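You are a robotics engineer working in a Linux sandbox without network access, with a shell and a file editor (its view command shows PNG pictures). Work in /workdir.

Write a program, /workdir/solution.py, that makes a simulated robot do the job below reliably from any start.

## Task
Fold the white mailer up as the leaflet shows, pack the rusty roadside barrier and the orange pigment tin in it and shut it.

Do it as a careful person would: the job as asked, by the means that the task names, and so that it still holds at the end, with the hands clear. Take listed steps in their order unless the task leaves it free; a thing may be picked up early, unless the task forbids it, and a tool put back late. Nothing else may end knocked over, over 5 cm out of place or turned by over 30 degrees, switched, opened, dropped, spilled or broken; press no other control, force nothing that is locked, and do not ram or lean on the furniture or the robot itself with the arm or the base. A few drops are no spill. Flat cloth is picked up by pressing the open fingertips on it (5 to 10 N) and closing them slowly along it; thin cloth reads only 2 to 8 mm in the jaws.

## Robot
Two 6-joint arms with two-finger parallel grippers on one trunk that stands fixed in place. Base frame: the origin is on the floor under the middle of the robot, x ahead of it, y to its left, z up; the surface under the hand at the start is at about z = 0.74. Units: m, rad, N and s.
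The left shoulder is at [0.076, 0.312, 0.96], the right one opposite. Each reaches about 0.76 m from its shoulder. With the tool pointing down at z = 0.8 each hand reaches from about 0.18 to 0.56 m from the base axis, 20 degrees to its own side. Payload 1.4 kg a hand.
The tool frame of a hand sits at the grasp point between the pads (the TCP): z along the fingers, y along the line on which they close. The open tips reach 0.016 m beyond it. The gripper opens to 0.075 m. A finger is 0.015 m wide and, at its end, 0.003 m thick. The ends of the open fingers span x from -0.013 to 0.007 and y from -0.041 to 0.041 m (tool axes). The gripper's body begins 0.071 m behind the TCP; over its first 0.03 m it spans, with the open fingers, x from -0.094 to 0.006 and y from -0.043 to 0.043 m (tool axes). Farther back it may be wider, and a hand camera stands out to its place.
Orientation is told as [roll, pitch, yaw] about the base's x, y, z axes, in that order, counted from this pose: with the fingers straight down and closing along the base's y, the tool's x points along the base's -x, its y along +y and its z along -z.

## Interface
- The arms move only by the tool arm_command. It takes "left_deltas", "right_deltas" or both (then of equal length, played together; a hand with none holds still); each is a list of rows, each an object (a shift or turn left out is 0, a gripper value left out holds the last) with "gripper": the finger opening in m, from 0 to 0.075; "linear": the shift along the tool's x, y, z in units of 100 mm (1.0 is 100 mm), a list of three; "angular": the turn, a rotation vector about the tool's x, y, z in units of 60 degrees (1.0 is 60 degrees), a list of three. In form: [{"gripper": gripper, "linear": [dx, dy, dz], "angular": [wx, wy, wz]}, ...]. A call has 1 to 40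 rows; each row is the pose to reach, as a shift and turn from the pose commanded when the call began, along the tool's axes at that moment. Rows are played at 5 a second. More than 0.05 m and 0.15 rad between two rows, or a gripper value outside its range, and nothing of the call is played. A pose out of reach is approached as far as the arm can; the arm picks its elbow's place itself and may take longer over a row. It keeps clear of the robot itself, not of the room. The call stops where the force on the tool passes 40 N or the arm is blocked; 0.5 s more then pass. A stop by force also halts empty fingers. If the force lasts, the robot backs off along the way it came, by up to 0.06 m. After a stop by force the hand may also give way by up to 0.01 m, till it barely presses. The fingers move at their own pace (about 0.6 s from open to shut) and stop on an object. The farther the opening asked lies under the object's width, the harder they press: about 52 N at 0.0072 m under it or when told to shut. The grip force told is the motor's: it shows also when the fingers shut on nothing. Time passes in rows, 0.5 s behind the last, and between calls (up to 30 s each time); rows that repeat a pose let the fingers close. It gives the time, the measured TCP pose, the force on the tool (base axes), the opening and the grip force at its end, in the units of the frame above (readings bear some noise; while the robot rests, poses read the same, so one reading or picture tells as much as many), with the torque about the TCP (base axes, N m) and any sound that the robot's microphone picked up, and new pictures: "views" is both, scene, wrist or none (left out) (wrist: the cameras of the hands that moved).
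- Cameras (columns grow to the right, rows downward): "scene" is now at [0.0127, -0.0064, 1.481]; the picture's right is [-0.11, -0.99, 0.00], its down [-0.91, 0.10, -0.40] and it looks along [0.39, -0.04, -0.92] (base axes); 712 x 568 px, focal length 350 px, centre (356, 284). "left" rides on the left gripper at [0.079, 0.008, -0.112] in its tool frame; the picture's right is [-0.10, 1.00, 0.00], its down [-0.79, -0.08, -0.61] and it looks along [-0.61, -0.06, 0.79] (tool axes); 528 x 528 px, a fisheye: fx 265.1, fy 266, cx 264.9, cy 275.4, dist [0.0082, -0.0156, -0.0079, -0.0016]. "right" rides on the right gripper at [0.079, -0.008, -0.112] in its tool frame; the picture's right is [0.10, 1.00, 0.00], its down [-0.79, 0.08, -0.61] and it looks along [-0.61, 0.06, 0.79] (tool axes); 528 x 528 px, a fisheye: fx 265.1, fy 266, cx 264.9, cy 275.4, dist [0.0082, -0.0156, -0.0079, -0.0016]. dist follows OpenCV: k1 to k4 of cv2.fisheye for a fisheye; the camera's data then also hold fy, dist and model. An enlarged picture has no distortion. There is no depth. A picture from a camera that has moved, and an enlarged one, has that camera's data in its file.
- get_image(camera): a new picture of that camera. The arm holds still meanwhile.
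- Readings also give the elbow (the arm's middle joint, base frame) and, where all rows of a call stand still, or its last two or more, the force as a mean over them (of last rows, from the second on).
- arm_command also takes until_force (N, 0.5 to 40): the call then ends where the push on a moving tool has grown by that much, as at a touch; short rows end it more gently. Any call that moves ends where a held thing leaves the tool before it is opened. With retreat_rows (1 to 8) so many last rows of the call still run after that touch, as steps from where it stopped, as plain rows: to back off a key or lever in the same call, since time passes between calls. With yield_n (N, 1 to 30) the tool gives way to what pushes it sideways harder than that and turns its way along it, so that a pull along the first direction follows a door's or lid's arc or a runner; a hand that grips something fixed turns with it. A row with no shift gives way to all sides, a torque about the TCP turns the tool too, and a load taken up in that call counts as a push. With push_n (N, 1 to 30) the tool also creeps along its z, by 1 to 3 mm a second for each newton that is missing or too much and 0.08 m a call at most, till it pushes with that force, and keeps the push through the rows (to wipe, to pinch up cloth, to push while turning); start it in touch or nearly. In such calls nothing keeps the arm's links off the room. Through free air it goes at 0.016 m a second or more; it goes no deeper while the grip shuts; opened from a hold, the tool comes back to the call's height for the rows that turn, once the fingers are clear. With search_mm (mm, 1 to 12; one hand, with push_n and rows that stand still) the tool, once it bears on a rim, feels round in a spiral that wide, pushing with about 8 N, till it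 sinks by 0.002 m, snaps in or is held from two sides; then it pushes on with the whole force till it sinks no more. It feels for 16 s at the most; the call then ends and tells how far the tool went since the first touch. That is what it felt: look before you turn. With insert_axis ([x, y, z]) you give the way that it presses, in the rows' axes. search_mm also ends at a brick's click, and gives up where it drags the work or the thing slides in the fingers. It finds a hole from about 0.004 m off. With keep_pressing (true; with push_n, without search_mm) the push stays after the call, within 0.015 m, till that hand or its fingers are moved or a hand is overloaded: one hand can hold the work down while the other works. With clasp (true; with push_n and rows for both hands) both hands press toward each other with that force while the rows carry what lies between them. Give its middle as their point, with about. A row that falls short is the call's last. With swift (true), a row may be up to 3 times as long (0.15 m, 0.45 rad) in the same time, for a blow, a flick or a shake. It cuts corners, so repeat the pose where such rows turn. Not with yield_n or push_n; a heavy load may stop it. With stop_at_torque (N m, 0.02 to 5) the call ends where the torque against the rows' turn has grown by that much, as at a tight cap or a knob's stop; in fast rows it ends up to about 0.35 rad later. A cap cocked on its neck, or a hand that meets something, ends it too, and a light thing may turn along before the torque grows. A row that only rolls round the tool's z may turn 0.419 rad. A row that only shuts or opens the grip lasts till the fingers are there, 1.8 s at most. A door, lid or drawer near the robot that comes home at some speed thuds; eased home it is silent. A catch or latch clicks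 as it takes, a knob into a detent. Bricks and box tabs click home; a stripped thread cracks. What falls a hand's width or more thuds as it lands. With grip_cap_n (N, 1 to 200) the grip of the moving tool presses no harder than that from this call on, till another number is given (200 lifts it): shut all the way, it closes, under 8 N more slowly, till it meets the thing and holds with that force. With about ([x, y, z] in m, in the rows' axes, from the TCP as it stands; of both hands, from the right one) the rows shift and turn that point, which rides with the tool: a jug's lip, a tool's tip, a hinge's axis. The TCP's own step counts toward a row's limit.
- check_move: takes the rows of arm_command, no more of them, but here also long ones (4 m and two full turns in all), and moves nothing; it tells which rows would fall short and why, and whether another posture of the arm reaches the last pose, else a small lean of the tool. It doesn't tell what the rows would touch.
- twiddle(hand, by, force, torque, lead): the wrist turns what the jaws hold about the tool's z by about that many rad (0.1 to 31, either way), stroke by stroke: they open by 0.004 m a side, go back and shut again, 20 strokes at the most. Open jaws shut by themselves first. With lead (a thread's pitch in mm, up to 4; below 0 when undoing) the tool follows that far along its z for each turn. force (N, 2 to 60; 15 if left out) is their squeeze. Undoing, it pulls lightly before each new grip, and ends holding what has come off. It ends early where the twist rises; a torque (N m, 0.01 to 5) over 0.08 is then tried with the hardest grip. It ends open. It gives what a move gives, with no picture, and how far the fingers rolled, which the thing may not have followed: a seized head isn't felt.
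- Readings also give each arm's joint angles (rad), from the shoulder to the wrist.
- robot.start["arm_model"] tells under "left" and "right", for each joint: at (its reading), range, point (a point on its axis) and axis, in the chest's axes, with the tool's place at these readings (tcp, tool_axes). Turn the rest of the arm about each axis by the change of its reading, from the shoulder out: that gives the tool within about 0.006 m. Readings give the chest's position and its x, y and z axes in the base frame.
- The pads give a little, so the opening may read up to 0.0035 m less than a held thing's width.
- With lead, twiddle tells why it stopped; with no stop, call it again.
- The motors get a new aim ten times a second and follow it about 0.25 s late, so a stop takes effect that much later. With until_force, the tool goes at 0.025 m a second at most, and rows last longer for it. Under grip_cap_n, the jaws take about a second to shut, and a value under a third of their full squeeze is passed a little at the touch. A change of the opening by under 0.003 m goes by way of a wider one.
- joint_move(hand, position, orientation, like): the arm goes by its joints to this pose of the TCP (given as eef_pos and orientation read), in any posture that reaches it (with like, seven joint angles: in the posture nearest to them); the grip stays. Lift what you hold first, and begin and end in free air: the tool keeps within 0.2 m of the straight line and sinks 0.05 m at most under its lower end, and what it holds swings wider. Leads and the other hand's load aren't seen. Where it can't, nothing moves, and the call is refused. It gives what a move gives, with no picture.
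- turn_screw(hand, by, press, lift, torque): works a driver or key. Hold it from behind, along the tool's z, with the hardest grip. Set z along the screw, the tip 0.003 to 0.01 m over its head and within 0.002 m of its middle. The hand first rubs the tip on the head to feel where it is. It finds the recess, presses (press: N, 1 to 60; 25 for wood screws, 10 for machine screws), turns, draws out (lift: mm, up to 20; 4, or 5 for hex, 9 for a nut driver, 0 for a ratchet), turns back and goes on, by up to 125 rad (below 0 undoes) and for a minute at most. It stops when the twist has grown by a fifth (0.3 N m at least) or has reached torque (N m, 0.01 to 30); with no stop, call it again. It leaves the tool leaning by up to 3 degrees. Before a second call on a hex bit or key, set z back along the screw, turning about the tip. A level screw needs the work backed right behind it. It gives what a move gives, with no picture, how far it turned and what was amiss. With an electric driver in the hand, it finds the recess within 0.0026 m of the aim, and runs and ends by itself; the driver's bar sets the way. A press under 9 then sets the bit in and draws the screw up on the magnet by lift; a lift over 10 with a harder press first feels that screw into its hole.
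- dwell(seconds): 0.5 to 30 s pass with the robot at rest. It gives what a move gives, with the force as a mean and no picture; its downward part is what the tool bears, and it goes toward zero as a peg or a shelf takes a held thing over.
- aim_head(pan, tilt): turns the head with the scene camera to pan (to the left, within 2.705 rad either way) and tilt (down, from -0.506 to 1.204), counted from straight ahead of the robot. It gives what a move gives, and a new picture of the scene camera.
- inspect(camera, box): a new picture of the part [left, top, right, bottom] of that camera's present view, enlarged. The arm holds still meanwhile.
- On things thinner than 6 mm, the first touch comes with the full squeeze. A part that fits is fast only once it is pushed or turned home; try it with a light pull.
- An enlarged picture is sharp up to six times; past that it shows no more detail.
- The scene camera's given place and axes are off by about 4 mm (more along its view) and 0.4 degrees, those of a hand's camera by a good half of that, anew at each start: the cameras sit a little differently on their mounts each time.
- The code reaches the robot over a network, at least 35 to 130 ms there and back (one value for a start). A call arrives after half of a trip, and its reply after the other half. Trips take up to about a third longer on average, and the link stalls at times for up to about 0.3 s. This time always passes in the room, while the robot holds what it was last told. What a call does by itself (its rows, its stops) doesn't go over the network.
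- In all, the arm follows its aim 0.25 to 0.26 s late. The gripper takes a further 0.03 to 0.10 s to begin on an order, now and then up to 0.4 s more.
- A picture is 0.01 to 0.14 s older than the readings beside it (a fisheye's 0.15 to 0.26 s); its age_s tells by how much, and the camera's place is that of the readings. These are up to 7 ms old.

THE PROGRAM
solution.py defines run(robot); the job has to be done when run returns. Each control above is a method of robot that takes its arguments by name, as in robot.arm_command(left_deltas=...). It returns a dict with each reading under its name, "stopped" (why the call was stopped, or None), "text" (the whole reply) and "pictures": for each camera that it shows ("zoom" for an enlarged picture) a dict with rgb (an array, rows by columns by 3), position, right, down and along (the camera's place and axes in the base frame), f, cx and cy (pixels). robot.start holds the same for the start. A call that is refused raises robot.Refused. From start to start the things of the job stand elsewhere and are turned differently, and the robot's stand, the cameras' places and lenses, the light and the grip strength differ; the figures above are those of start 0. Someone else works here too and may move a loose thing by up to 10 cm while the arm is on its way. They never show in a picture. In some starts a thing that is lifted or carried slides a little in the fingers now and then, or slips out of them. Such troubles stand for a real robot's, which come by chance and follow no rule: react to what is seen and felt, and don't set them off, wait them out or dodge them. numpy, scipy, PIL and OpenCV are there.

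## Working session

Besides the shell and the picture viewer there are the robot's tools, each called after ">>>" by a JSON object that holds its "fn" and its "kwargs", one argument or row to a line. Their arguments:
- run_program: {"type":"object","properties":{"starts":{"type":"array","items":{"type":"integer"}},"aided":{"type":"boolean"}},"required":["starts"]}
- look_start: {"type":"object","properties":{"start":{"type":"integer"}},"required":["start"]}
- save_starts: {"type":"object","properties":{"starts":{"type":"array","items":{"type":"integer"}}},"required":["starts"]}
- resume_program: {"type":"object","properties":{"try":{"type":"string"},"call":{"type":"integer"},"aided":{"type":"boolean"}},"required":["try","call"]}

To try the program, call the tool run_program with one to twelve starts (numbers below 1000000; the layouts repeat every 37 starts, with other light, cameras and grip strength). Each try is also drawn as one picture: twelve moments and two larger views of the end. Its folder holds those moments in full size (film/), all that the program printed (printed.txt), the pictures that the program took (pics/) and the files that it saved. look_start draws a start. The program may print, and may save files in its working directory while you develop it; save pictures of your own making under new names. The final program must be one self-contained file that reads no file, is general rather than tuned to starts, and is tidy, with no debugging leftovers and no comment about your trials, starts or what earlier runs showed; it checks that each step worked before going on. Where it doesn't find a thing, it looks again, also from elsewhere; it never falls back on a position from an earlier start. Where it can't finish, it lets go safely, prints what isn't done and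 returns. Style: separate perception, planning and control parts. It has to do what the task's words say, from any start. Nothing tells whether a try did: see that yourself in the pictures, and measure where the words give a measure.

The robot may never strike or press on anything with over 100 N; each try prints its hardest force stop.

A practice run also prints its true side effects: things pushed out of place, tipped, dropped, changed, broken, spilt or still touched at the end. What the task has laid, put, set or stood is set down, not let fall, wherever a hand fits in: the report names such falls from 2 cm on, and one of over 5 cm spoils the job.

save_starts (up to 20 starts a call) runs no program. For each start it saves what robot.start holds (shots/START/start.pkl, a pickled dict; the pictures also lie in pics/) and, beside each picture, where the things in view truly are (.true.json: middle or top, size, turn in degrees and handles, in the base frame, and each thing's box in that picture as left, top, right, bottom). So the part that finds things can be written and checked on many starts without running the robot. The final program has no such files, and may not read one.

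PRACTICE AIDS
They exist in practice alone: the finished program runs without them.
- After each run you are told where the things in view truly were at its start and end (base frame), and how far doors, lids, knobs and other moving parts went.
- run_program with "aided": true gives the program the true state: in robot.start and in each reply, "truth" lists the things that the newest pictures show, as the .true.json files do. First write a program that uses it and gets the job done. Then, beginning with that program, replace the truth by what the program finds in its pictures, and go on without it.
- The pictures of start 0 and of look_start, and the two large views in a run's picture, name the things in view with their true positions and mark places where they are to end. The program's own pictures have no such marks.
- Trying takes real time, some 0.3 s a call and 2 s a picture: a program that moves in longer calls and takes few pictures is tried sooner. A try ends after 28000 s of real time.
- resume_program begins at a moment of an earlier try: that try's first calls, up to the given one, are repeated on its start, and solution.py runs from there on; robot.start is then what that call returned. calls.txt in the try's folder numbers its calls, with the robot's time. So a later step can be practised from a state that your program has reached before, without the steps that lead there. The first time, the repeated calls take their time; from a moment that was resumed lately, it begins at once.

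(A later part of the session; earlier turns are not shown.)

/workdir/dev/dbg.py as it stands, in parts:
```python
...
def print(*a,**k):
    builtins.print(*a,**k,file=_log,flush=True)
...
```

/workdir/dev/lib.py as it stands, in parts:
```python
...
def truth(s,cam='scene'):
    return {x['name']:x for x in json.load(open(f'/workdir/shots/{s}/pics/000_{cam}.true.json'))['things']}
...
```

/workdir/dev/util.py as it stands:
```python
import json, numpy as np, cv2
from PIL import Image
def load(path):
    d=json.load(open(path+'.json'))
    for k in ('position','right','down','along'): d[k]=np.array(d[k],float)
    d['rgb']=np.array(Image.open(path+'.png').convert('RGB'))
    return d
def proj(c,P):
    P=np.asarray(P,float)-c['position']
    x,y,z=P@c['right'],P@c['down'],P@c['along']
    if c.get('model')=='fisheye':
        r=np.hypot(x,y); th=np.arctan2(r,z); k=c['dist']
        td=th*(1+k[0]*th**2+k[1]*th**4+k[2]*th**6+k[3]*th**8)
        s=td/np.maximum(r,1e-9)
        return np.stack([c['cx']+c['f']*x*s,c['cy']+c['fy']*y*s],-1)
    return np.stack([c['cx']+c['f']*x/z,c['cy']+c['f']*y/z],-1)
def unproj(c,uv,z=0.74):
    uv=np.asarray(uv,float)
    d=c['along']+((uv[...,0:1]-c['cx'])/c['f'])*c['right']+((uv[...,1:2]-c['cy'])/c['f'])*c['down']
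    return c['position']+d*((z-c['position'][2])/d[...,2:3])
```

```bash
cd /workdir; cat dev/vision.py; cat dev/dbg.py
```

```text
class View:
    """One picture with its camera."""

    def __init__(self, picture):
        self.rgb = np.asarray(picture["rgb"])
        self.position = np.array(picture["position"], float)
        u, _, vt = np.linalg.svd(np.column_stack([picture[k] for k in ("right", "down", "along")]))
        self.R = u @ vt
        self.focal = np.array([picture["f"], picture.get("fy", picture["f"])])
        self.centre = np.array([picture["cx"], picture["cy"]])
        self.dist = picture["dist"] if picture.get("model") == "fisheye" else None
        self.bright = np.log(cv2.GaussianBlur(self.rgb[..., 2].astype(np.float32), (0, 0), 0.7) + 12)
        self.blocked = np.zeros(self.rgb.shape[:2], bool)
        self.spread = np.r_[[0.004] * 3, [0.007] * 3]
        self.hub = self.position.copy()

    def bend(self, angle):
        return angle * (1 + sum(k * angle ** (2 * i + 2) for i, k in enumerate(self.dist)))

    def project(self, points):
        c = (points - self.position) @ self.R
        if self.dist is None:
            return self.centre + self.focal * c[..., :2] / np.maximum(c[..., 2:], 1e-4)
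        r = np.maximum(np.linalg.norm(c[..., :2], axis=-1, keepdims=True), 1e-9)
        return self.centre + self.focal * c[..., :2] / r * self.bend(np.minimum(np.arctan2(r, c[..., 2:]), 1.45))

    def rays(self, pixels):
        d = (np.asarray(pixels, float) - self.centre) / self.focal
        if self.dist is not None:
            r = np.maximum(np.linalg.norm(d, axis=-1, keepdims=True), 1e-9)
            table = np.linspace(0, 1.3, 200)
            d = d / r * np.tan(np.interp(r, self.bend(table), table))
        return np.concatenate([d, np.ones_like(d[..., :1])], -1) @ self.R.T

    def on_plane(self, pixels, z):
        d = self.rays(pixels)
        return self.position + d * (z - self.position[2]) / d[..., 2:]

    def sample(self, image, pixels):
        pixels = pixels.astype(np.float32)
        return cv2.remap(image, pixels[..., 0], pixels[..., 1], cv2.INTER_LINEAR, borderMode=cv2.BORDER_REPLICATE)

    def sees(self, pixels):
        i = np.round(pixels).astype(int)
        ok = ((i >= 2) & (i < np.array(self.rgb.shape[1::-1]) - 2)).all(-1)
        ok[ok] = ~self.blocked[i[ok][:, 1], i[ok][:, 0]]
        return ok

    def nudge(self, step):
        turn = cv2.Rodrigues(step[3:])[0]
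        self.position = self.hub + step[:3] + turn @ (self.position - self.hub)
        self.hub = self.hub + step[:3]
        self.R = turn @ self.R


def edge_samples(spacing=0.004):
    """Points along all cut edges: their panel, place, direction and the way out of the card."""
    rows = []
    for i, p in enumerate(PANELS):
        for cut in p.cuts:
            for a, b in zip(cut[:-1], cut[1:]):
                length = np.linalg.norm(b - a)
                count = int(round(length / spacing))
                if length < 0.005:
                    continue
                along = (b - a) / length
                out = np.array([along[1], -along[0]])
                if p.holds(((a + b) / 2 + out * 0.0015)[None])[0]:
                    out = -out
                rows += [(i, *(a + (b - a) * (k + 0.5) / count), 0, *along, 0, *out, 0) for k in range(count)]
    rows = np.array(rows)
    return rows[:, 0].astype(int), rows[:, 1:4], rows[:, 4:7], rows[:, 7:10]


EDGES = edge_samples()


def card_along(frames, eye, points, skip):
    """Whether a panel lies in front of each point, and whether one lies behind it."""
    before, behind = np.zeros((2, len(points)), bool)
    distance = np.linalg.norm(points - eye, axis=1)
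    for i, (p, (R, t)) in enumerate(zip(PANELS, frames)):
        e, d = (eye - t) @ R, (points - eye) @ R / distance[:, None]
        slope = np.where(np.abs(d[:, 2]) < 1e-6, 1e-6, d[:, 2])
        for face in (-CARD / 2, CARD / 2):
            reach = (face - e[2]) / slope
            hit = (reach > 0) & (skip != i) & p.holds(e[:2] + d[:, :2] * np.clip(reach, 0, 3)[:, None])
            before |= hit & (reach < distance - 0.001)
            behind |= hit & (reach >= distance - 0.001)
    return before, behind


def outline_in(view, frames):
    """The rims of the white faces that this view shows against something darker."""
    panel, place, along, out = EDGES
    R, t = (np.array(v)[panel] for v in zip(*frames))
    place, along, out = (np.einsum("nij,nj->ni", R, v) for v in (place, along, out))
    place = place + t
    sight = view.position - place
    sight /= np.linalg.norm(sight, axis=1, keepdims=True)
    facing = np.sum(R[:, :, 2] * sight, 1)
    place = place + R[:, :, 2] * np.sign(facing)[:, None] * CARD / 2
    pixel = view.project(place)
    tangent = view.project(place + along * 0.001) - pixel
    normal = tangent[:, ::-1] * [1, -1] / np.maximum(np.linalg.norm(tangent, axis=1, keepdims=True), 1e-9)
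    face_width = np.sum((view.project(place + out * 0.001) - pixel) * normal, 1)
    normal *= np.sign(face_width)[:, None]
    cut_width = np.sum((view.project(place - R[:, :, 2] * np.sign(facing)[:, None] * CARD) - pixel) * normal, 1)
    before, behind = card_along(frames, view.position, place + out * 0.002, panel)
    hidden = card_along(frames, view.position, place - out * 0.002, panel)[0]
    ok = view.sees(pixel) & ~before & ~hidden & (~behind | (cut_width > 1.0)) & (np.abs(facing) > 0.1)
    ok &= (sight @ view.R[:, 2] < -0.3) & (np.linalg.norm(tangent, axis=1) > 0.15)
    return panel[ok], place[ok], pixel[ok], normal[ok]


def find_edges(view, pixel, normal, reach):
    """How far along each normal the picture steps from white to darker, and whether it does."""
    steps = np.arange(-reach - 2, reach + 2.1, 1.0)
    line = pixel[:, None] + normal[:, None] * steps[:, None]
    profile = view.sample(view.bright, line)
    drop = np.exp(profile[:, :-2]) - np.exp(profile[:, 2:])
    drop /= np.exp(profile).max(1, keepdims=True)
    drop[~view.sees(line[:, 1:-1] + 2 * normal[:, None]) | ~view.sees(line[:, 1:-1] - 2 * normal[:, None])] = 0
    peak = (drop[:, 1:-1] >= drop[:, :-2]) & (drop[:, 1:-1] >= drop[:, 2:])
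    score = np.where(peak, np.minimum(drop[:, 1:-1], 0.22), 0) * np.exp(-0.5 * (steps[2:-2] / reach) ** 2)
    best = score.argmax(1) + 1
    a, b, c = (drop[np.arange(len(best)), best + k] for k in (-1, 0, 1))
    offset = steps[best + 1] + np.clip(0.5 * (a - c) / np.minimum(a - 2 * b + c, -1e-6), -0.5, 0.5)
    return offset, b > 0.08


def fit_mailer(mailer, views, pose_spread, angle_spread, reaches=(30, 20, 12, 8, 5, 3, 3)):
    """Moves the mailer, its creases and the cameras, each within its spread, till the outlines agree."""
    count = 6 + len(PANELS)
    spread = np.concatenate([pose_spread, angle_spread] + [v.spread for v in views]) + 1e-7
    moved = np.zeros(len(spread))
    for reach in reaches:
        frames = mailer.frames()
        hinges = np.array([R @ p.pivot + t for p, (R, t) in zip(PANELS, frames)])
        axes = np.array([R @ p.axis for p, (R, t) in zip(PANELS, frames)])
        rows, offsets, owners, expected = [], [], [], np.zeros(len(PANELS))
        for k, view in enumerate(views):
            panel, place, pixel, normal = outline_in(view, frames)
            if not len(panel):
                continue
            expected += np.bincount(panel, minlength=len(PANELS))
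            offset, found = find_edges(view, pixel, normal, reach)
            panel, place, pixel, normal, offset = (v[found] for v in (panel, place, pixel, normal, offset))
            pull = np.stack([np.sum((view.project(place + d * 1e-4) - pixel) * normal, 1) for d in np.eye(3)], 1) * 1e4
            J = np.zeros((len(panel), len(spread)))
            J[:, :6] = np.hstack([pull, np.cross(place - mailer.origin, pull)])
            J[:, 6:count] = np.sum(np.cross(axes, place[:, None] - hinges) * pull[:, None], 2) * CARRIED_BY[panel]
            J[:, count + 6 * k:count + 6 * k + 6] = -np.hstack([pull, np.cross(place - view.hub, pull)])
            rows.append(J * spread)
            offsets.append(offset)
            owners.append(panel)
        if not rows:
            return None
        J, offset, panel = np.vstack(rows), np.concatenate(offsets), np.concatenate(owners)
        step = np.zeros(len(spread))
        noise = 1.0 + reach / 3
        for scale in reach * np.array([1.0, 0.5, 0.3, 0.2, 0.2]):
            weight = 1 / (1 + ((offset - J @ step) / scale) ** 2) / noise ** 2
            H = J.T @ (J * weight[:, None]) + np.eye(len(spread))
            step = np.linalg.solve(H, J.T @ (weight * offset) - moved)
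        moved += step
        miss = np.abs(offset - J @ step)
        step = step * spread
        mailer.origin = mailer.origin + step[:3]
        mailer.R = cv2.Rodrigues(step[3:6])[0] @ mailer.R
        mailer.angles = mailer.angles + step[6:count]
        for k, view in enumerate(views):
            view.nudge(step[count + 6 * k:count + 6 * k + 6])
    agreed = np.bincount(panel[miss < 1.3], minlength=len(PANELS))
    return {"agreed": agreed, "expected": expected, "doubt": np.sqrt(np.diag(np.linalg.inv(H))) * spread}


def find_fingertip(view, guess):
    """The pixel of a dark fingertip's end before a bright ground."""
    fine = 6
    grid = np.stack(np.meshgrid(np.arange(-20, 20, 1 / fine), np.arange(-16, 24, 1 / fine)), -1)
    patch = view.sample(view.rgb[..., 0].astype(np.float32), guess + grid)
    level = (np.percentile(patch, 3) + np.median(patch[:10 * fine])) / 2
    labels = cv2.connectedComponents((patch < level).astype(np.uint8))[1]
    if not labels[-1].any():
        return None
    rows, columns = np.nonzero(labels == np.bincount(labels[-1][labels[-1] > 0]).argmax())
    end = rows < rows.min() + 4 * fine
    if rows.min() == 0 or not 10 < end.sum() / fine ** 2 < 36:
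        return None
    return guess + [columns[end].mean() / fine - 20, rows.min() / fine - 16]


def mount_error(view, p, R, opening):
    """How far a hand camera sits from its given place, in tool axes, by where it sees the fingertips."""
    tips = p + np.array([[0.0056, s * (opening / 2 + 0.00185), 0.016] for s in (-1, 1)]) @ R.T
    guess = view.project(tips)
    seen = [find_fingertip(view, g) for g in guess]
    if any(s is None for s in seen):
        return None
    shift = np.zeros(3)
    for _ in range(3):
        now = view.project(tips - R @ shift)
        J = np.stack([(view.project(tips - R @ (shift + d * 1e-4)) - now).ravel() for d in np.eye(3)], 1) * 1e4
        miss = (np.array(seen) - now).ravel()
        shift += np.linalg.lstsq(J, miss, rcond=None)[0]
    return shift if np.abs(miss).max() < 1.2 and np.linalg.norm(shift) < 0.012 else None

np.set_printoptions(precision=4, suppress=True, linewidth=200)
import builtins, pickle
_log=open('log.txt','w')
def print(*a,**k):
    builtins.print(*a,**k,file=_log,flush=True)
_rec=open('rec.pkl','wb')
def record(**k):
    pickle.dump(k,_rec); _rec.flush()
def bare(r): return {k:v for k,v in r.items() if k not in('pictures','text')}
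TR={}
def short(n): return n[13:].replace('outer wall','wall').replace('wall top','top').replace('inner wall','inner').replace('lid wing','wing').replace('tuck flap','flap').replace('front wall','front').replace('back wall','back')
def upd(r):
    for t in r.get('truth',[]):
        if 'now' in t: TR[short(t['name'])]=t['now']
        else: TR[t['name']]=t
def angles(r,lim=0.4):
    upd(r)
    return ' '.join(f"{short(t['name']).replace('left ','L').replace('right ','R').replace(' ','')}={t['now']:.1f}" for t in r.get('truth',[]) if 'now' in t and abs(t['now'])>lim)
def boxpose(r):
    upd(r); t=TR['white mailer']; return np.round(np.array(t['centre'])*1000).astype(int).tolist(),t['yaw'],t['tilt']
def true_mailer(r):
    upd(r); t=TR['white mailer']
    m=Mailer([*t['centre'][:2],0.74],rot(UP,np.radians(t['yaw'])))
    for n in INDEX:
        if n in TR: m[n]=TR[n]
    return m
def zoom(A,P,size=110):
    cam=A.cam
    c=P-cam['position']; u=cam['cx']+cam['f']*(c@cam['right'])/(c@cam['along']); w=cam['cy']+cam['f']*(c@cam['down'])/(c@cam['along'])
    return A.robot.inspect(camera='scene',box=[int(u-size),int(w-size*.8),int(u+size),int(w+size*.8)])
def wz(A,h,box=(165,110,365,290)):
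    return A.robot.inspect(camera=h,box=list(box))
KP=np.array([80,80,80,10,10,10.])
class Dev(Arms):
    def __init__(s,robot):
        super().__init__(robot); s.cam=robot.start['pictures'].get('scene'); s.off={h:(np.zeros(3),np.eye(3)) for h in HANDS}; s.bias={h:np.zeros(6) for h in HANDS}; s.mount={}
        upd(robot.start)
    def play(s,rows,**o):
        r=super().play(rows,**o); record(kind='play',aim=dict(s.aim),r=bare(r),moved=list(rows)); upd(r); return r
    def true(s,h):
        p,R=s.pose(h); return p+s.off[h][0],s.off[h][1]@R
    def look(s,h,m,tag='',free=0.0):
        r=s.robot.get_image(camera=h); s.last={**s.last,**bare(r)}; upd(r)
        v=View(r['pictures'][h]); p,R=s.pose(h); R0=v.R.copy(); v.hub=p.copy(); v.spread=np.r_[[0.008]*3,[0.06]*3]
        if h not in s.mount:
            e=mount_error(v,p,R,s.last[h+'_grip_width']); print('mount',e)
            if e is not None: s.mount[h]=e
        v.position=v.position+R@s.mount.get(h,np.zeros(3))
        v.nudge(np.r_[s.off[h][0],rotvec(s.off[h][1])])
        v.blocked=cv2.dilate((cv2.blur(v.rgb.max(2),(5,5))<60).astype(np.uint8),np.ones((3,3)))>0
        f=fit_mailer(m,[v],np.zeros(6),np.ones(len(PANELS))*free)
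        s.off[h]=(v.hub-p,v.R@R0.T)
        record(kind='look',h=h,r=bare(s.last),mount=s.mount,off=s.off[h],aim=dict(s.aim),fit=f)
        print(f"  look {tag} {h[0]} {f['agreed'].sum()}/{f['expected'].sum():.0f}",np.round(s.off[h][0]*1000,1),np.round(np.degrees(rotvec(s.off[h][1])),1))
    def cmd(s,h,P,R,tip,g,F=None):
        """command that puts true tool point tip(mm) at P with force F exerted there"""
        p=P-R@np.array(tip)/1000-s.off[h][0]; Rr=s.off[h][1].T@R
        if F is not None:
            k=s.kin[h]; q,e=k.inverse(p,Rr); p0,R0,pts,ax=k.forward(q)
            if e<0: print('   IK short',round(e,3),np.round(np.degrees(q)))
            tau=np.cross(ax,p0+R0@np.array(tip)/1000-pts)@np.array(F)
            p1,R1,_,_=k.forward(q+tau/KP); p=p+p1-p0; Rr=R1@R0.T@Rr
        return (p+s.bias[h][:3],cv2.Rodrigues(s.bias[h][3:])[0]@Rr,g)
    def settle(s,h,P,R,tip,g,n=2):
        for i in range(n):
            s.move({h:[s.cmd(h,P,R,tip,g)]},step=0.015)
            p,Rt=s.true(h); e=np.r_[P-R@np.array(tip)/1000-p,rotvec(R@Rt.T)]
            if i<n-1: s.bias[h]=s.bias[h]+0.7*e
        return e
    def tell(s,h,m,tag,R=None):
        p,Rt=s.true(h); g=s.last[h+'_grip_width']
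        tips=[np.round(m.R.T@(p+Rt@np.array([0.001,y*g/2,0.016])-m.origin)*1000,1).tolist() for y in(-1,1)]
        print(tag,f"t={s.last['time']:.0f}",h[0],*tips,f"g={g*1000:.1f}/{s.last[h+'_finger_force']:.0f}",'F',np.round(m.R.T@s.force(h)).astype(int),'' if R is None else np.round(np.degrees(m.R.T@rotvec(Rt@R.T))).astype(int),s.last['stopped'] or '',s.last.get('sound') or '',angles(s.last),boxpose(s.last))
class Crease:
    """frame at a crease: origin on crease (mid plane), o = outward when flat, n = inside normal, a = axis"""
    def __init__(s,m,name):
        P=PANELS[INDEX[name]]; R,t=m.frames()[INDEX[P.parent]]
        s.c=t+R@P.pivot; s.o=R@P.outward; s.n=R[:,2]; s.a=R@P.axis
    def turn(s,a): return rot(s.a,np.radians(a))
    def p(s,along,r,a=0,up=0): return s.c+s.a*along/1000+s.turn(a)@(s.o*r+s.n*up)/1000
def pick_frame(A,h,P,z,y,a,pitch):
    """of the two flips the one with better roll; pitch (deg) leans the tip along +a"""
    z=unit(z)*np.cos(np.radians(pitch))+a*np.sin(np.radians(pitch))
    Rs=[tool_frame(z,y),tool_frame(z,-y)]
    return min(Rs,key=lambda R:abs(A.kin[h].inverse(P,R)[0][5]))
def pinch_fold(A,h,m,name,along,L,pitch,tops,P=16,N=8,first=True,pics=False):
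    C=Crease(m,name); R0=pick_frame(A,h,C.c,-C.n,C.o,C.a,pitch); sg=-np.sign(R0[:,1]@C.o)
    tx=1+5*np.clip(-R0[2,0]/0.15,-1,1)
    g=0.075; tip=(tx,sg*g*500,16); R=C.turn(-3)@R0; r0=L+4-75
    if first: A.jump(h,*A.cmd(h,C.p(along,r0,0,80),R,tip,g)[:2]); A.look(h,m)
    A.settle(h,C.p(along,r0,0,25),R,tip,g); A.look(h,m)
    A.settle(h,C.p(along,r0,0,9),R,tip,g,3); A.tell(h,m,'hover',R)
    A.move({h:[A.cmd(h,C.p(along,r0,0,1.5),R,tip,g),A.cmd(h,C.p(along,r0+20,0,.5),R,(tx,sg*17,16),g,-C.n*P)]},step=0.004); A.tell(h,m,'press',R)
    A.move({h:[(*A.aim[h],0.04)]*2},grip_cap_n=N); A.tell(h,m,'close',R)
    g=A.last[h+'_grip_width']; tip=(tx,sg*g*500,16); p,Rt=A.true(h); P0=p+Rt@np.array(tip)/1000; P0[2]=0.743
    for a in tops:
        R=C.turn(a)@R0; A.move({h:[A.cmd(h,P0,R,tip,0.04,-C.n*P)]},step=0.006,turn=0.06); A.tell(h,m,f'a{a}',R)
        if pics: wz(A,h,(130,100,400,300))
    A.move({h:[A.cmd(h,P0,R,tip,0.075,-C.n*5),A.cmd(h,P0+UP*0.07,R,tip,0.075)]},step=0.01,grip_cap_n=200); A.tell(h,m,'off',R)
```

```bash
cd /workdir; cat dev/lib.py dev/t5.py dev/e8.py dev/e7.py dev/e6.py; cat mk.sh last.sh pm.sh; ls pics runs; cat start0/pics/000_scene.json; cat shots/0/pics/*scene*.true.json | head -c 3500
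```

```text
import json,sys,os,glob,pickle
from PIL import Image
for _f in os.environ.get('PARTS','core model vision').split(): exec(open(f'/workdir/dev/{_f}.py').read())
np.set_printoptions(precision=4, suppress=True, linewidth=200)
def loadpic(path):
    path=path[:-4] if path.endswith('.png') else path
    d=json.load(open(path+'.json')); d['rgb']=np.array(Image.open(path+'.png').convert('RGB')); return d
def overlay(view,m,scale=2,all=True):
    im=cv2.resize(view.rgb,None,fx=scale,fy=scale,interpolation=cv2.INTER_CUBIC).copy()
    panel,place,pix,nor=outline_in(view,m.frames())
    if len(pix):
      off,f=find_edges(view,pix,nor,3)
      for p,o,ff in zip(pix,off,f):
        c=(0,255,0) if ff and abs(o)<1.3 else (255,0,0)
        cv2.circle(im,tuple(np.round(((p+0.5)*scale-0.5)*16).astype(int).tolist()),16,c,-1,cv2.LINE_AA,4)
    return im
def save(ims,path='/workdir/pics/m.png',cols=3):
    h=max(i.shape[0] for i in ims); w=max(i.shape[1] for i in ims); cols=min(cols,len(ims))
    out=np.zeros((h*((len(ims)+cols-1)//cols),w*cols,3),np.uint8)
    for k,i in enumerate(ims): out[k//cols*h:k//cols*h+i.shape[0],k%cols*w:k%cols*w+i.shape[1]]=i
    Image.fromarray(out).save(path)
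def truth(s,cam='scene'):
    return {x['name']:x for x in json.load(open(f'/workdir/shots/{s}/pics/000_{cam}.true.json'))['things']}
def start(s): return pickle.load(open(f'/workdir/shots/{s}/start.pkl','rb'))
def recs(d):
    out=[]; f=open(d+'/rec.pkl','rb')
    try:
        while True: out.append(pickle.load(f))
    except EOFError: return out
def lastrun(): return sorted(glob.glob('/workdir/runs/*'))[-1]
exec(open('/workdir/dev/lib.py').read())
from scipy.optimize import least_squares
for d in ('runs/019_start11','runs/019_start15'):
  rs=[x for x in recs(d) if x['kind']=='look']
  for h in HANDS:
    k=Kinematics(h); L=[x for x in rs if x['h']==h]
    Q=np.array([k.from_reading(x['r'][h+'_joint angles']) for x in L])
    Pr=np.array([x['r'][h+'_eef_pos'] for x in L]); Rr=np.array([from_rpy(x['r'][h+'_orientation']) for x in L])
    Pt=Pr+np.array([x['off'][0] for x in L]); Rt=np.array([x['off'][1] for x in L])@Rr
    p0,R0,pts,ax=k.forward(Q)
    # gravity torque proxies
    masses=[(1.5,(pts[:,1]+pts[:,2])/2,1),(1.0,(pts[:,2]+pts[:,3])/2,2),(0.5,pts[:,3],2),(0.4,pts[:,4],3),(0.9,pts[:,4]+R0@np.array([0,0,0.07]),5)]
    G=np.zeros_like(Q)
    for mm,c,j in masses: G[:,:j+1]+=(np.cross(ax,c[:,None]-pts)@np.array([0,0,-9.81*mm]))[:,:j+1]
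    def res(x,mode):
        dq=x[:6]+(x[15:21]*G if 'g' in mode else 0)+(x[21:27]*(Q-Q.mean(0)) if 's' in mode else 0)
        p,R,_,_=k.forward(Q+dq); p=p+Pr-p0
        p=p+R@x[6:9]; R=R@cv2.Rodrigues(x[9:12])[0]
        W=rot(UP,x[14]); c=np.array([0.4,0.1,0]); p=(p-c)@W.T+c+np.r_[x[12:14],0]; R=W@R
        e=np.hstack([(p-Pt)*1000,np.degrees(rotvec(R@Rt.transpose(0,2,1)))*3])
        return e
    for mode in ('','g','s'):
        f=lambda x:np.r_[res(x,mode).ravel(),x[6:9]/0.002,x[9:12]/0.005,x[12:14]/0.0005,x[14]/0.005,x[15:]/0.1]
        s=least_squares(f,np.zeros(27),loss='soft_l1'); e=res(s.x,mode); x=s.x
        print(d[-2:],h[0],f'{mode:1}','rms',np.round(e.std(0)*[1,1,1,1/3,1/3,1/3],2),'dq',np.degrees(x[:6]).round(1),'mount',(x[6:9]*1000).round(1),np.degrees(x[9:12]).round(1),(np.degrees(x[15:21]).round(2) if mode=='g' else x[21:].round(3) if mode else ''))
def run(robot):
    A=Dev(robot); m=true_mailer(robot.start); rng=np.random.default_rng(1)
    park={'left':[0.2,0.6,1.0],'right':[0.2,-0.6,1.0]}
    for h in HANDS: A.jump(h,park[h],DOWN)
    for h in HANDS:
        k=A.kin[h]; n=0
        c=m.origin+[-0.03,k.side*0.02,0.1]
        for t in range(2000):
            p=m.origin+[rng.uniform(-.12,.08),rng.uniform(-.15,.15),rng.uniform(.08,.16)]
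            d=unit((m.origin-k.base)*[1,1,0]); tilt=np.radians(rng.uniform(0,55)); az=rng.uniform(0,6.28)
            R=rot([np.cos(az),np.sin(az),0],tilt)@rot(UP,np.arctan2(d[1],d[0])+rng.uniform(-1.8,1.8))@DOWN
            if n==0: p=c; R=rot(np.cross(d,UP),0.3)@rot(UP,np.arctan2(d[1],d[0]))@DOWN
            q,mg=k.inverse(p,R)
            cam=p+R@[0.085,0,-0.125]; w=p-R@k.TCP
            look=R@[-0.45,0,0.89]; hit=cam+look*(0.74-cam[2])/look[2]
            if n and(mg<0.1 or cam[2]<0.84 or w[0]<0.26 or w[2]<0.88 or w[0]>0.52 or look[2]>-0.4 or np.linalg.norm(hit-m.origin)>0.15 or (p+R@[-0.095,0,-0.06])[2]<0.81): continue
            try: A.jump(h,p,R)
            except robot.Refused: continue
            A.move({h:[(p,R,0.075)]})
            A.look(h,m.copy()); n+=1
            if n>=22: break
        A.jump(h,park[h],DOWN)
def run(robot):
    A=Dev(robot); h='left'; A.cam=robot.get_image(camera='scene')['pictures']['scene']; m=true_mailer(robot.start)
    C=Crease(m,'front'); s=np.sign(C.a@m.way(1,0,0))
    R0=C.turn(-90)@pick_frame(A,h,C.c,-C.turn(90)@C.o,C.turn(90)@C.n,C.a,30*s)
    sg=np.sign((C.turn(90)@R0)[:,1]@C.o)
    A.jump(h,C.p(-25*s,130,80),C.turn(80)@R0); A.mount[h]=np.array([0.0013,0.0019,-0.0013]); A.look(h,m)
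    def hold(a,r,g,F=None,ta=None):
        return A.cmd(h,C.p(-25*s,r,a),C.turn(a if ta is None else ta)@R0,(0,0,16),g,F)
    a=m['front']
    A.move({h:[hold(a,85,0.03)]}); A.look(h,m)
    A.move({h:[hold(a,35,0.03)]},step=0.01); A.tell(h,m,'in')
    A.move({h:[hold(a,35,0.0)]*2},grip_cap_n=40); A.tell(h,m,'grip')
    for top in (70,90,110,130):
        A.move({h:[hold(b,35,0,-UP*8) for b in np.linspace(a,top,4)[1:]]},step=0.01,turn=0.1); A.tell(h,m,f'top{top}',C.turn(top)@R0); print('   T',np.round(m.R.T@A.last[h+'_wrist_torque'],2)); a=top
    zoom(A,m.origin)
    def push(a,r,g,ta,F):
        return A.cmd(h,C.p(-25*s,r,a,-1.5),C.turn(ta)@R0,(4,sg*g*500,16),g,F)
    def n(a): return C.turn(a)@C.n
    A.move({h:[push(130,35,g,130,n(130)*8-UP*4) for g in (0.005,0.01,0.015,0.02,0.025,0.03)]},step=0.01); A.tell(h,m,'open'); zoom(A,m.origin)
    for a,g,ta,f in ((140,.04,125,10),(150,.05,115,12),(160,.06,105,14),(170,.06,100,16),(175,.06,100,22),(178,.06,100,28)):
        A.move({h:[push(a,38,g,ta,-UP*f)]},step=0.005); A.tell(h,m,f'push{a}')
    zoom(A,m.origin)
    A.last=robot.dwell(seconds=3); A.tell(h,m,'dwell')
    for a,f in ((170,14),(160,10),(140,8),(120,4),(100,0),(70,0)):
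        A.move({h:[push(a,40,0.06,100,n(a)*f)]},step=0.008); A.tell(h,m,f'back{a}')
    A.move({h:[push(70,130,0.06,100,None)]},step=0.02); A.tell(h,m,'off'); zoom(A,m.origin); robot.get_image(camera=h)
    A.last=robot.dwell(seconds=30); A.tell(h,m,'dwell')
def run(robot):
    A=Dev(robot); m=true_mailer(robot.start); h='left'
    C=Crease(m,'front'); s=np.sign(C.a@m.way(1,0,0))
    pinch_fold(A,h,m,'front',-25*s,65,15*s,(5,10,15,19,23,27,31,35,40),P=24,N=13)
    m=true_mailer(A.last)
    pinch_fold(A,h,m,'front',-25*s,65,15*s,(10,20,25,30,35,40,45,50),P=20,N=10,first=False)
    m=true_mailer(A.last)
    pinch_fold(A,h,m,'front',-25*s,65,15*s,(10,20,30,40,50),P=20,N=10,first=False)
#!/bin/bash
cd /workdir/dev; out=""; for f in "$@"; do out="$out $f.py"; done; cat $out > ../solution.py; python3 -m py_compile ../solution.py
#!/bin/bash
cd /workdir; d=$(ls -d runs/* | tail -1); echo $d; cut -c1-${1:-220} $d/log.txt $d/printed.txt
#!/bin/bash
cd /workdir; rm -f pics/m.png; d=$(ls -d runs/* | tail -1); python3 dev/mont.py pics/m.png ${1:-4} ${2:-400} $(ls $d/pics/*.png | grep -v /000_ | grep -E "${3:-png}")
pics:
leaflet.png
m.png
rect.png
starts0.png
starts10.png

runs:
002_start0
003_start0
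004_start0
005_start0
006_start0
007_start0
008_start0
009_start0
010_start0
011_start0
012_start11
013_start11
014_start11
015_start11
016_start0
017_start0
018_start0
019_start11
019_start15
{"position": [0.0127, -0.0064, 1.481], "right": [-0.1089, -0.9941, 0.0], "down": [-0.9132, 0.1, -0.395], "along": [0.3927, -0.043, -0.9187], "f": 350.4, "cx": 356.0, "cy": 284.0, "age_s": 0.039}{"time_s": 0.0, "things": [{"name": "white mailer", "centre": [0.445, 0.142, 0.741], "size": [0.196, 0.123, 0.003], "yaw": -52.0, "tilt": 0, "foot_top_z": [0.74, 0.743], "box": [228, 207, 324, 290]}, {"name": "rusty roadside barrier", "centre": [0.484, -0.181, 0.752], "size": [0.144, 0.036, 0.024], "yaw": 99.0, "tilt": 0, "foot_top_z": [0.74, 0.764], "box": [378, 206, 436, 232]}, {"name": "white mailer inside", "top": [0.448, 0.144, 0.743], "size": [0.152, 0.096], "yaw": -52.0}, {"name": "orange pigment tin", "centre": [0.58, -0.167, 0.749], "size": [0.041, 0.041, 0.019], "yaw": 85.0, "tilt": 0, "foot_top_z": [0.74, 0.759], "box": [388, 178, 404, 195]}, {"name": "green rag", "centre": [0.427, -0.524, 0.761], "corners": [[0.318, -0.513, 0.762], [0.344, -0.563, 0.759], [0.534, -0.562, 0.757], [0.542, -0.481, 0.752]], "top_z": 0.811, "own_corners": [[0.432, -0.464, 0.742], [0.345, -0.499, 0.742], [0.502, -0.503, 0.764], [0.529, -0.512, 0.741]], "lies_open": 0.24, "box": [517, 183, 586, 265]}, {"name": "white mailer left inner wall", "centre": [0.32, 0.301, 0.741], "handles": [[0.305, 0.32, 0.741]], "moves": "turns", "axis": [0.79, 0.62, 0.0], "pivot": [0.34, 0.275, 0.741], "now": 0.0, "shut_open": [90.0, 0.0], "box": [181, 275, 234, 328]}, {"name": "white mailer left wall top", "centre": [0.342, 0.273, 0.741], "moves": "turns", "axis": [0.79, 0.62, 0.0], "pivot": [0.344, 0.27, 0.741], "now": 0.0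, "shut_open": [90.0, 0.0], "box": [204, 273, 236, 309]}, {"name": "white mailer left back ear", "centre": [0.442, 0.295, 0.741], "handles": [[0.425, 0.31, 0.741]], "moves": "turns", "axis": [0.79, 0.62, 0.0], "pivot": [0.461, 0.275, 0.741], "now": 0.0, "shut_open": [90.0, 0.0], "box": [197, 238, 228, 268]}, {"name": "white mailer left lid wing", "centre": [0.523, 0.345, 0.741], "handles": [[0.519, 0.371, 0.741]], "moves": "turns", "axis": [0.79, 0.62, 0.0], "pivot": [0.536, 0.324, 0.741], "now": 0.0, "shut_open": [90.0, 0.0], "box": [175, 208, 215, 239]}, {"name": "white mailer left outer wall", "centre": [0.364, 0.245, 0.741], "moves": "turns", "axis": [0.79, 0.62, 0.0], "pivot": [0.384, 0.219, 0.741], "now": 0.0, "shut_open": [90.0, 0.0], "box": [204, 255, 260, 309]}, {"name": "orange t-shirt", "centre": [0.672, -0.572, 0.784], "corners": [[0.581, -0.501, 0.743], [0.607, -0.72, 0.747], [0.756, -0.673, 0.742], [0.735, -0.497, 0.801]], "top_z": 0.884, "own_corners": [[0.578, -0.581, 0.743], [0.682, -0.553, 0.742], [0.591, -0.701, 0.752], [0.603, -0.513, 0.741]], "lies_open": 0.12, "neck": [0.782, -0.605, 0.745], "box": [501, 85, 597, 177]}, {"name": "white mailer left front ear", "centre": [0.296, 0.181, 0.741], "handles": [[0.286, 0.2, 0.741]], "moves": "turns", "axis": [0.79, 0.62, 0.0], "pivot": [0.312, 0.158, 0.741], "now": -0.0, "shut_open": [90.0, 0.0], "box": [243, 290, 279, 320]}, {"name": "white mailer lid", "centre": [0.592, 0.257, 0.741], "moves": "turns", "axis": [0.62, -0.79, 0.0], "pivot": [0.544, 0.22, 0.741], "now": -0.0, "shut_open": [90.0, 0.0], "box": [188, 167, 271, 235]}, {"name": "white mailer back wall", "centre": [0.519, 0.2, 0.741], "moves": "turns", "axis": [0.62, -0.79, 0.0], "pivot": [0.493, 0.18, 0.741], "now": -0.0, "shut_open": [90.0, 0.0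], "box": [213, 192, 290, 254]}]}
```

View /workdir/start0/pics/000_scene.png

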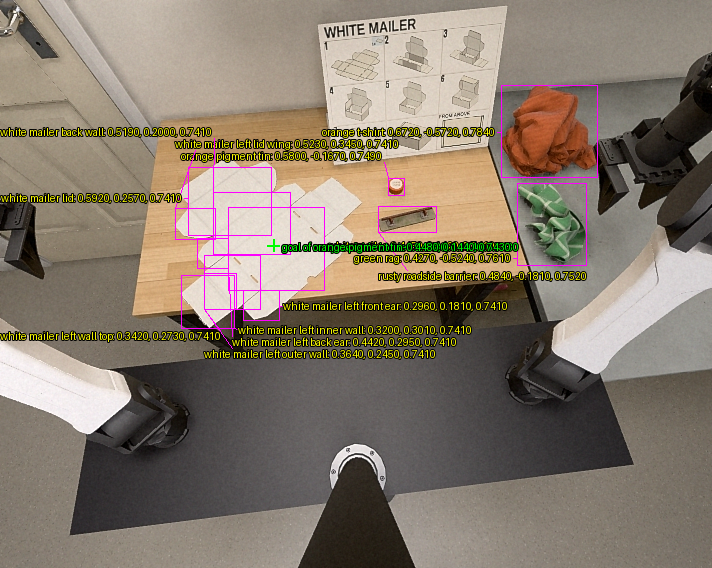

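View /workdir/pics/leaflet.png

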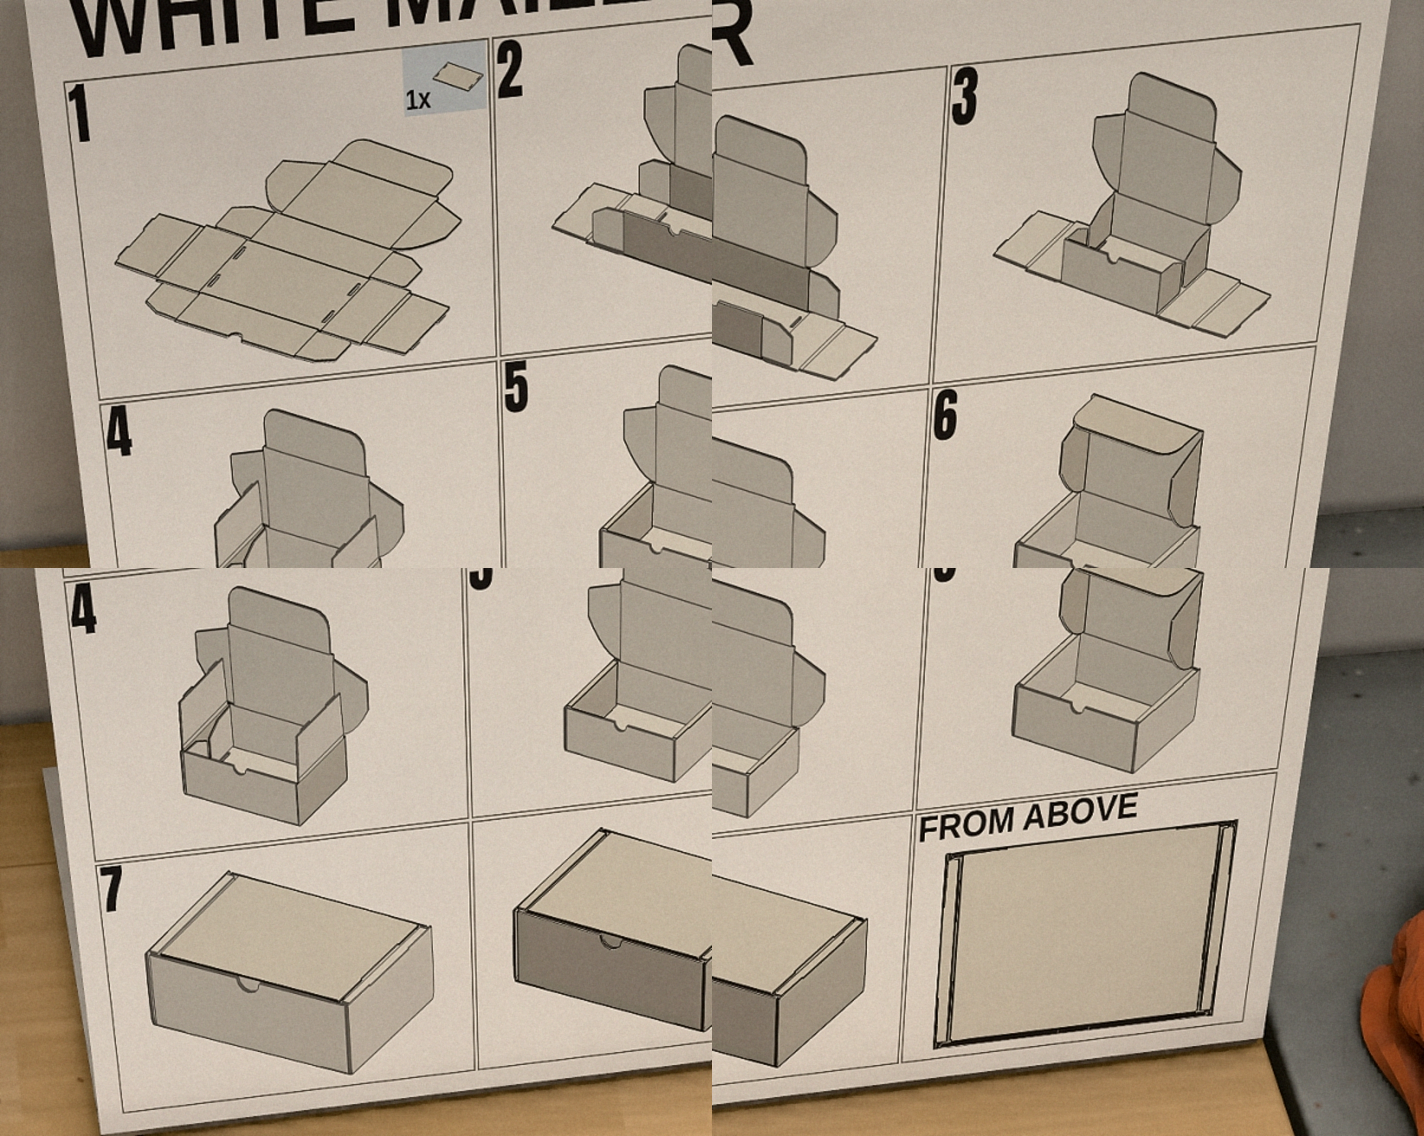

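View /workdir/pics/starts0.png

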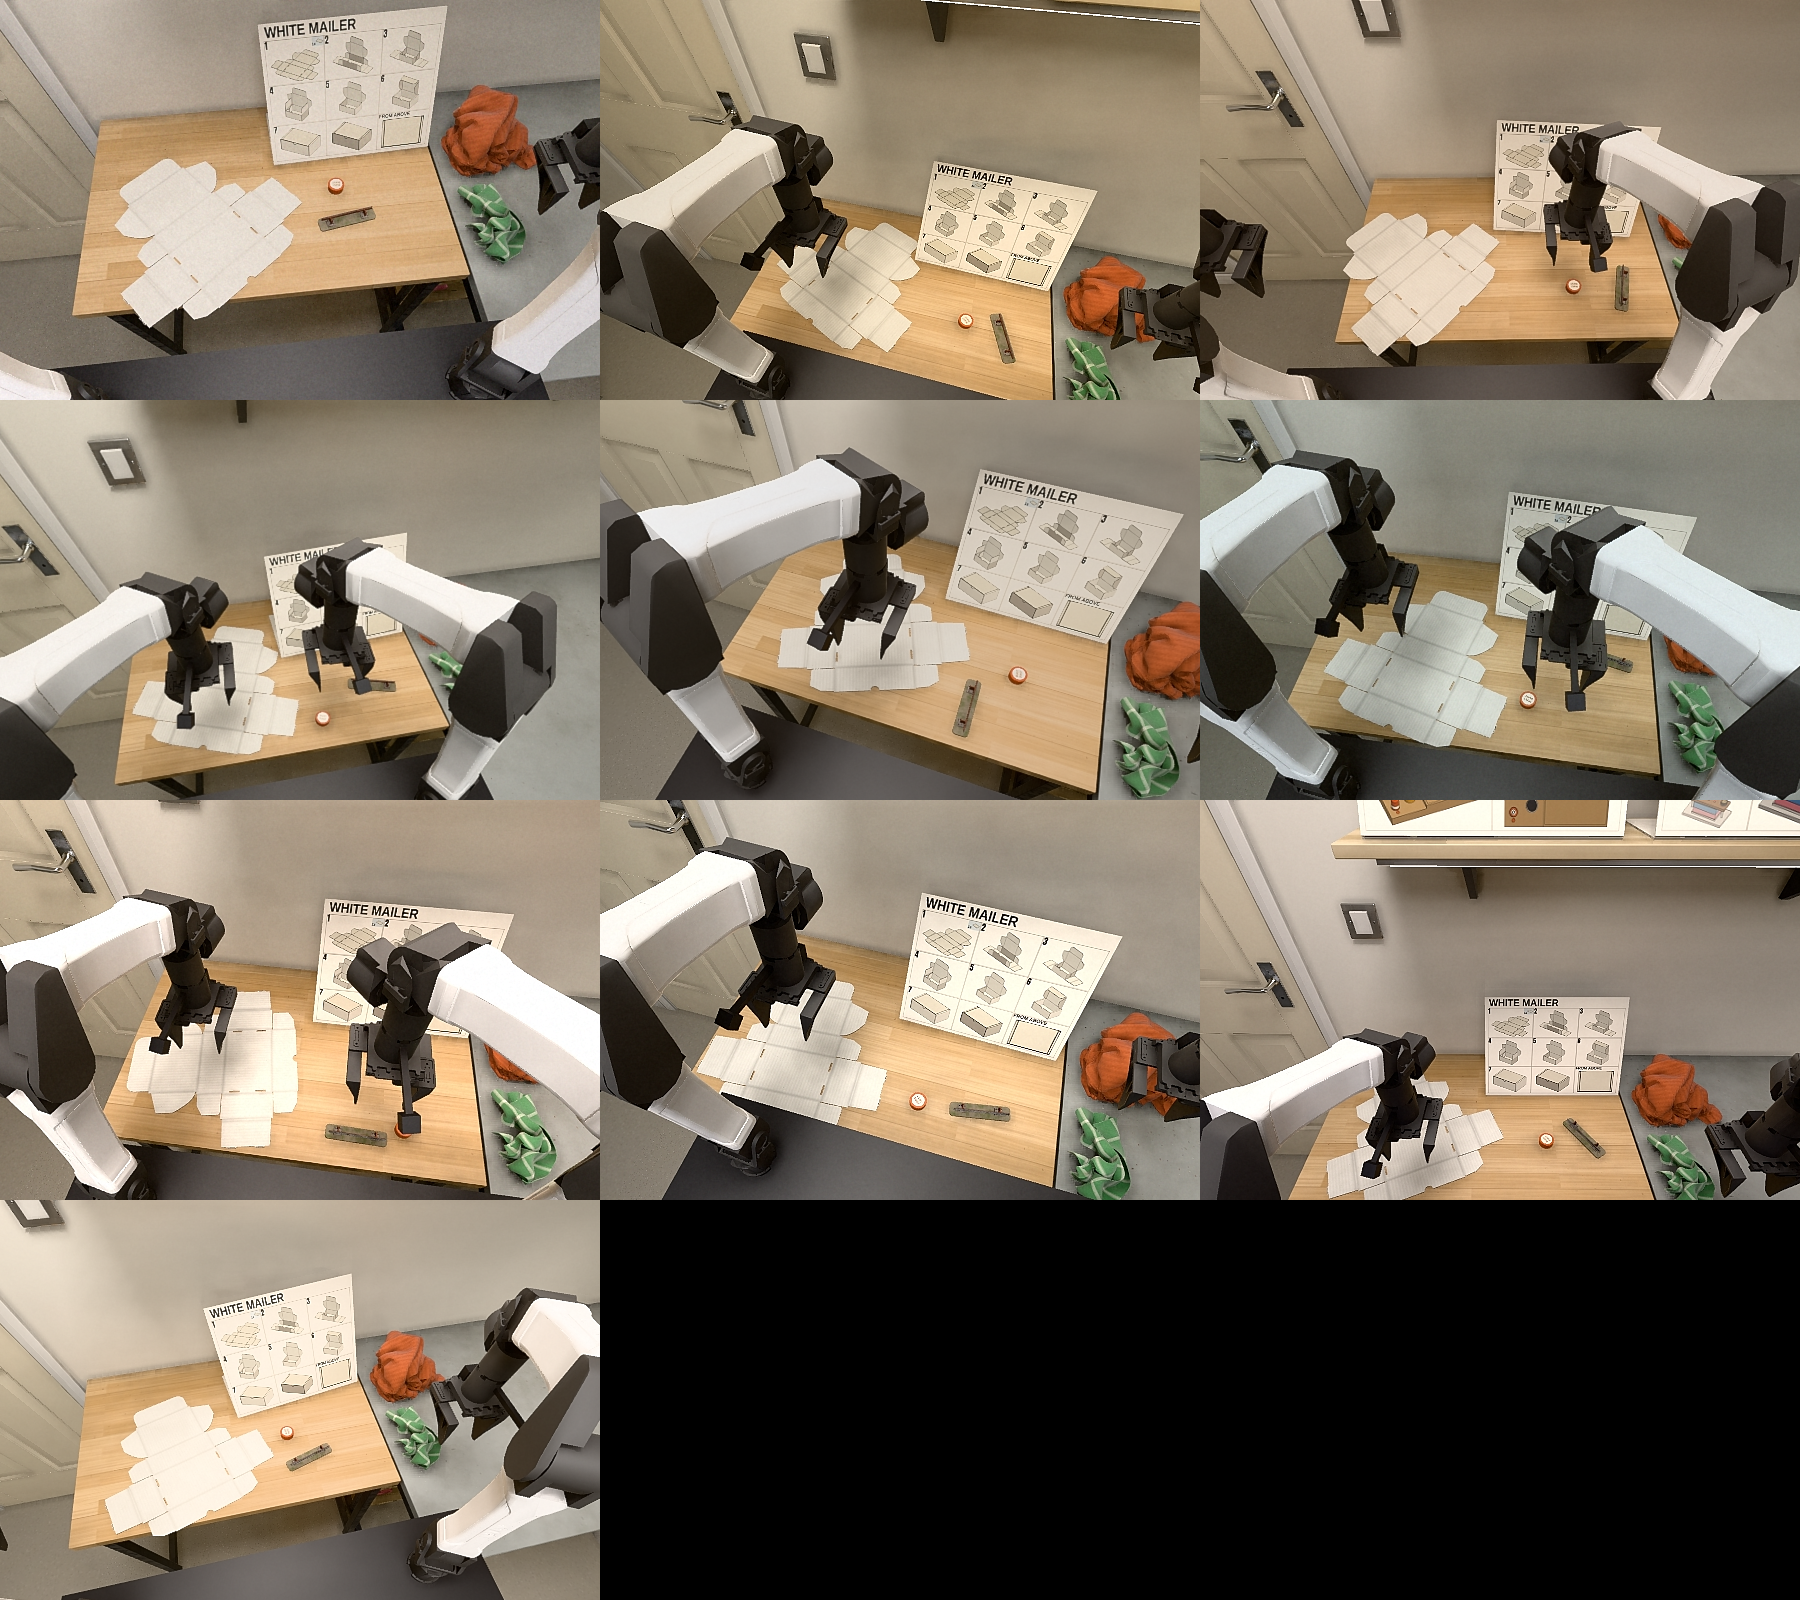

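```bash
cd /workdir; cat > dev/t9.py <<'E'
exec(open('/workdir/dev/lib.py').read())
for s in range(20):
    T={}
    for c in ('left','right','scene'):
        try: T.update(truth(s,c))
        except Exception as e: pass
    m=T.get('white mailer'); b=T.get('rusty roadside barrier'); t=T.get('orange pigment tin'); l=T.get('mailer leaflet')
    print(s,m and (m['centre'][:2],m['yaw']),b and (b['centre'][:2],b['yaw']),t and t['centre'][:2], l and (l['centre'][:2],l['yaw']), [k for k in T if not k.startswith('white mailer') and k not in ('rusty roadside barrier','orange pigment tin','mailer leaflet')])
E
python3 dev/t9.py; cat dev/top.py
```

```text
0 ([0.445, 0.142], -52.0) ([0.484, -0.181], 99.0) [0.58, -0.167] None ['green rag', 'orange t-shirt']
1 ([0.375, 0.286], -114.0) ([0.351, -0.204], 20.0) [0.37, -0.098] None ['green rag', 'orange t-shirt']
2 ([0.426, 0.18], -42.0) ([0.4, -0.359], 166.0) [0.401, -0.219] ([0.687, -0.216], -95.0) []
3 ([0.428, 0.152], -108.0) ([0.419, -0.315], 75.0) [0.334, -0.143] None []
4 ([0.443, 0.219], -69.0) ([0.354, -0.042], 0.0) [0.468, -0.136] None ['green rag']
5 ([0.345, 0.265], -104.0) ([0.489, -0.217], -104.0) [0.339, -0.026] None []
6 ([0.451, 0.191], 10.0) ([0.282, -0.099], -91.0) [0.309, -0.208] None []
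7 ([0.291, 0.37], -86.0) ([0.319, -0.105], -80.0) [0.299, 0.043] None ['green rag', 'orange t-shirt']
8 ([0.495, 0.218], -67.0) ([0.538, -0.246], -146.0) [0.52, -0.138] None ['green rag']
9 ([0.442, 0.19], -72.0) ([0.436, -0.15], -73.0) [0.528, -0.102] None ['green rag', 'orange t-shirt']
10 ([0.409, 0.25], -101.0) ([0.516, -0.159], 15.0) [0.402, -0.072] None ['green rag']
11 ([0.371, 0.141], -75.0) ([0.49, -0.195], 19.0) [0.356, -0.221] None []
12 ([0.371, -0.001], 53.0) ([0.392, -0.348], -31.0) [0.403, -0.234] None []
13 ([0.441, 0.172], -101.0) ([0.369, -0.172], -16.0) [0.483, -0.286] None ['green rag']
14 ([0.328, 0.166], 153.0) ([0.235, -0.264], 66.0) [0.419, -0.074] None ['green rag', 'orange t-shirt']
15 ([0.456, 0.083], -43.0) ([0.432, -0.237], 38.0) [0.44, -0.342] None ['green rag']
16 ([0.311, 0.281], -60.0) ([0.243, -0.012], 108.0) [0.484, 0.033] None ['green rag', 'orange t-shirt']
17 ([0.458, 0.187], -72.0) ([0.498, -0.148], -21.0) [0.359, -0.289] None ['green rag']
18 ([0.394, 0.308], -105.0) ([0.471, 0.024], 121.0) [0.307, -0.074] None ['green rag', 'orange t-shirt']
19 ([0.402, 0.359], -80.0) ([0.413, -0.11], 3.0) [0.528, 0.04] None ['green rag', 'orange t-shirt']
import sys,pickle; sys.path.insert(0,'/workdir/dev')
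from util import *
ims=[]
S=0.3
for s in range(20):
    c=pickle.load(open(f'/workdir/shots/{s}/start.pkl','rb'))['pictures']['scene']
    xs=np.arange(950,0,-1/S); ys=np.arange(750,-600,-1/S); Y,X=np.meshgrid(ys,xs)
    uv=proj(c,np.stack([X/1000,Y/1000,0*X+.74],-1)).astype(np.float32)
    im=cv2.remap(c['rgb'],uv[...,0],uv[...,1],cv2.INTER_LINEAR)
    for x in range(200,900,200): cv2.line(im,(0,int((950-x)*S)),(1000,int((950-x)*S)),(0,0,255))
    for y in (-300,0,300,600): cv2.line(im,(int((750-y)*S),0),(int((750-y)*S),1000),(0,0,255))
    cv2.putText(im,str(s),(5,20),0,.7,(255,255,0),2)
    ims.append(im)
Image.fromarray(np.vstack([np.hstack(ims[i:i+4]) for i in range(0,20,4)])).save('/workdir/pics/m.png')
c=load('/workdir/start0/pics/000_scene'); print(unproj(c,[[133,315],[530,275],[162,120],[489,150]]))
```

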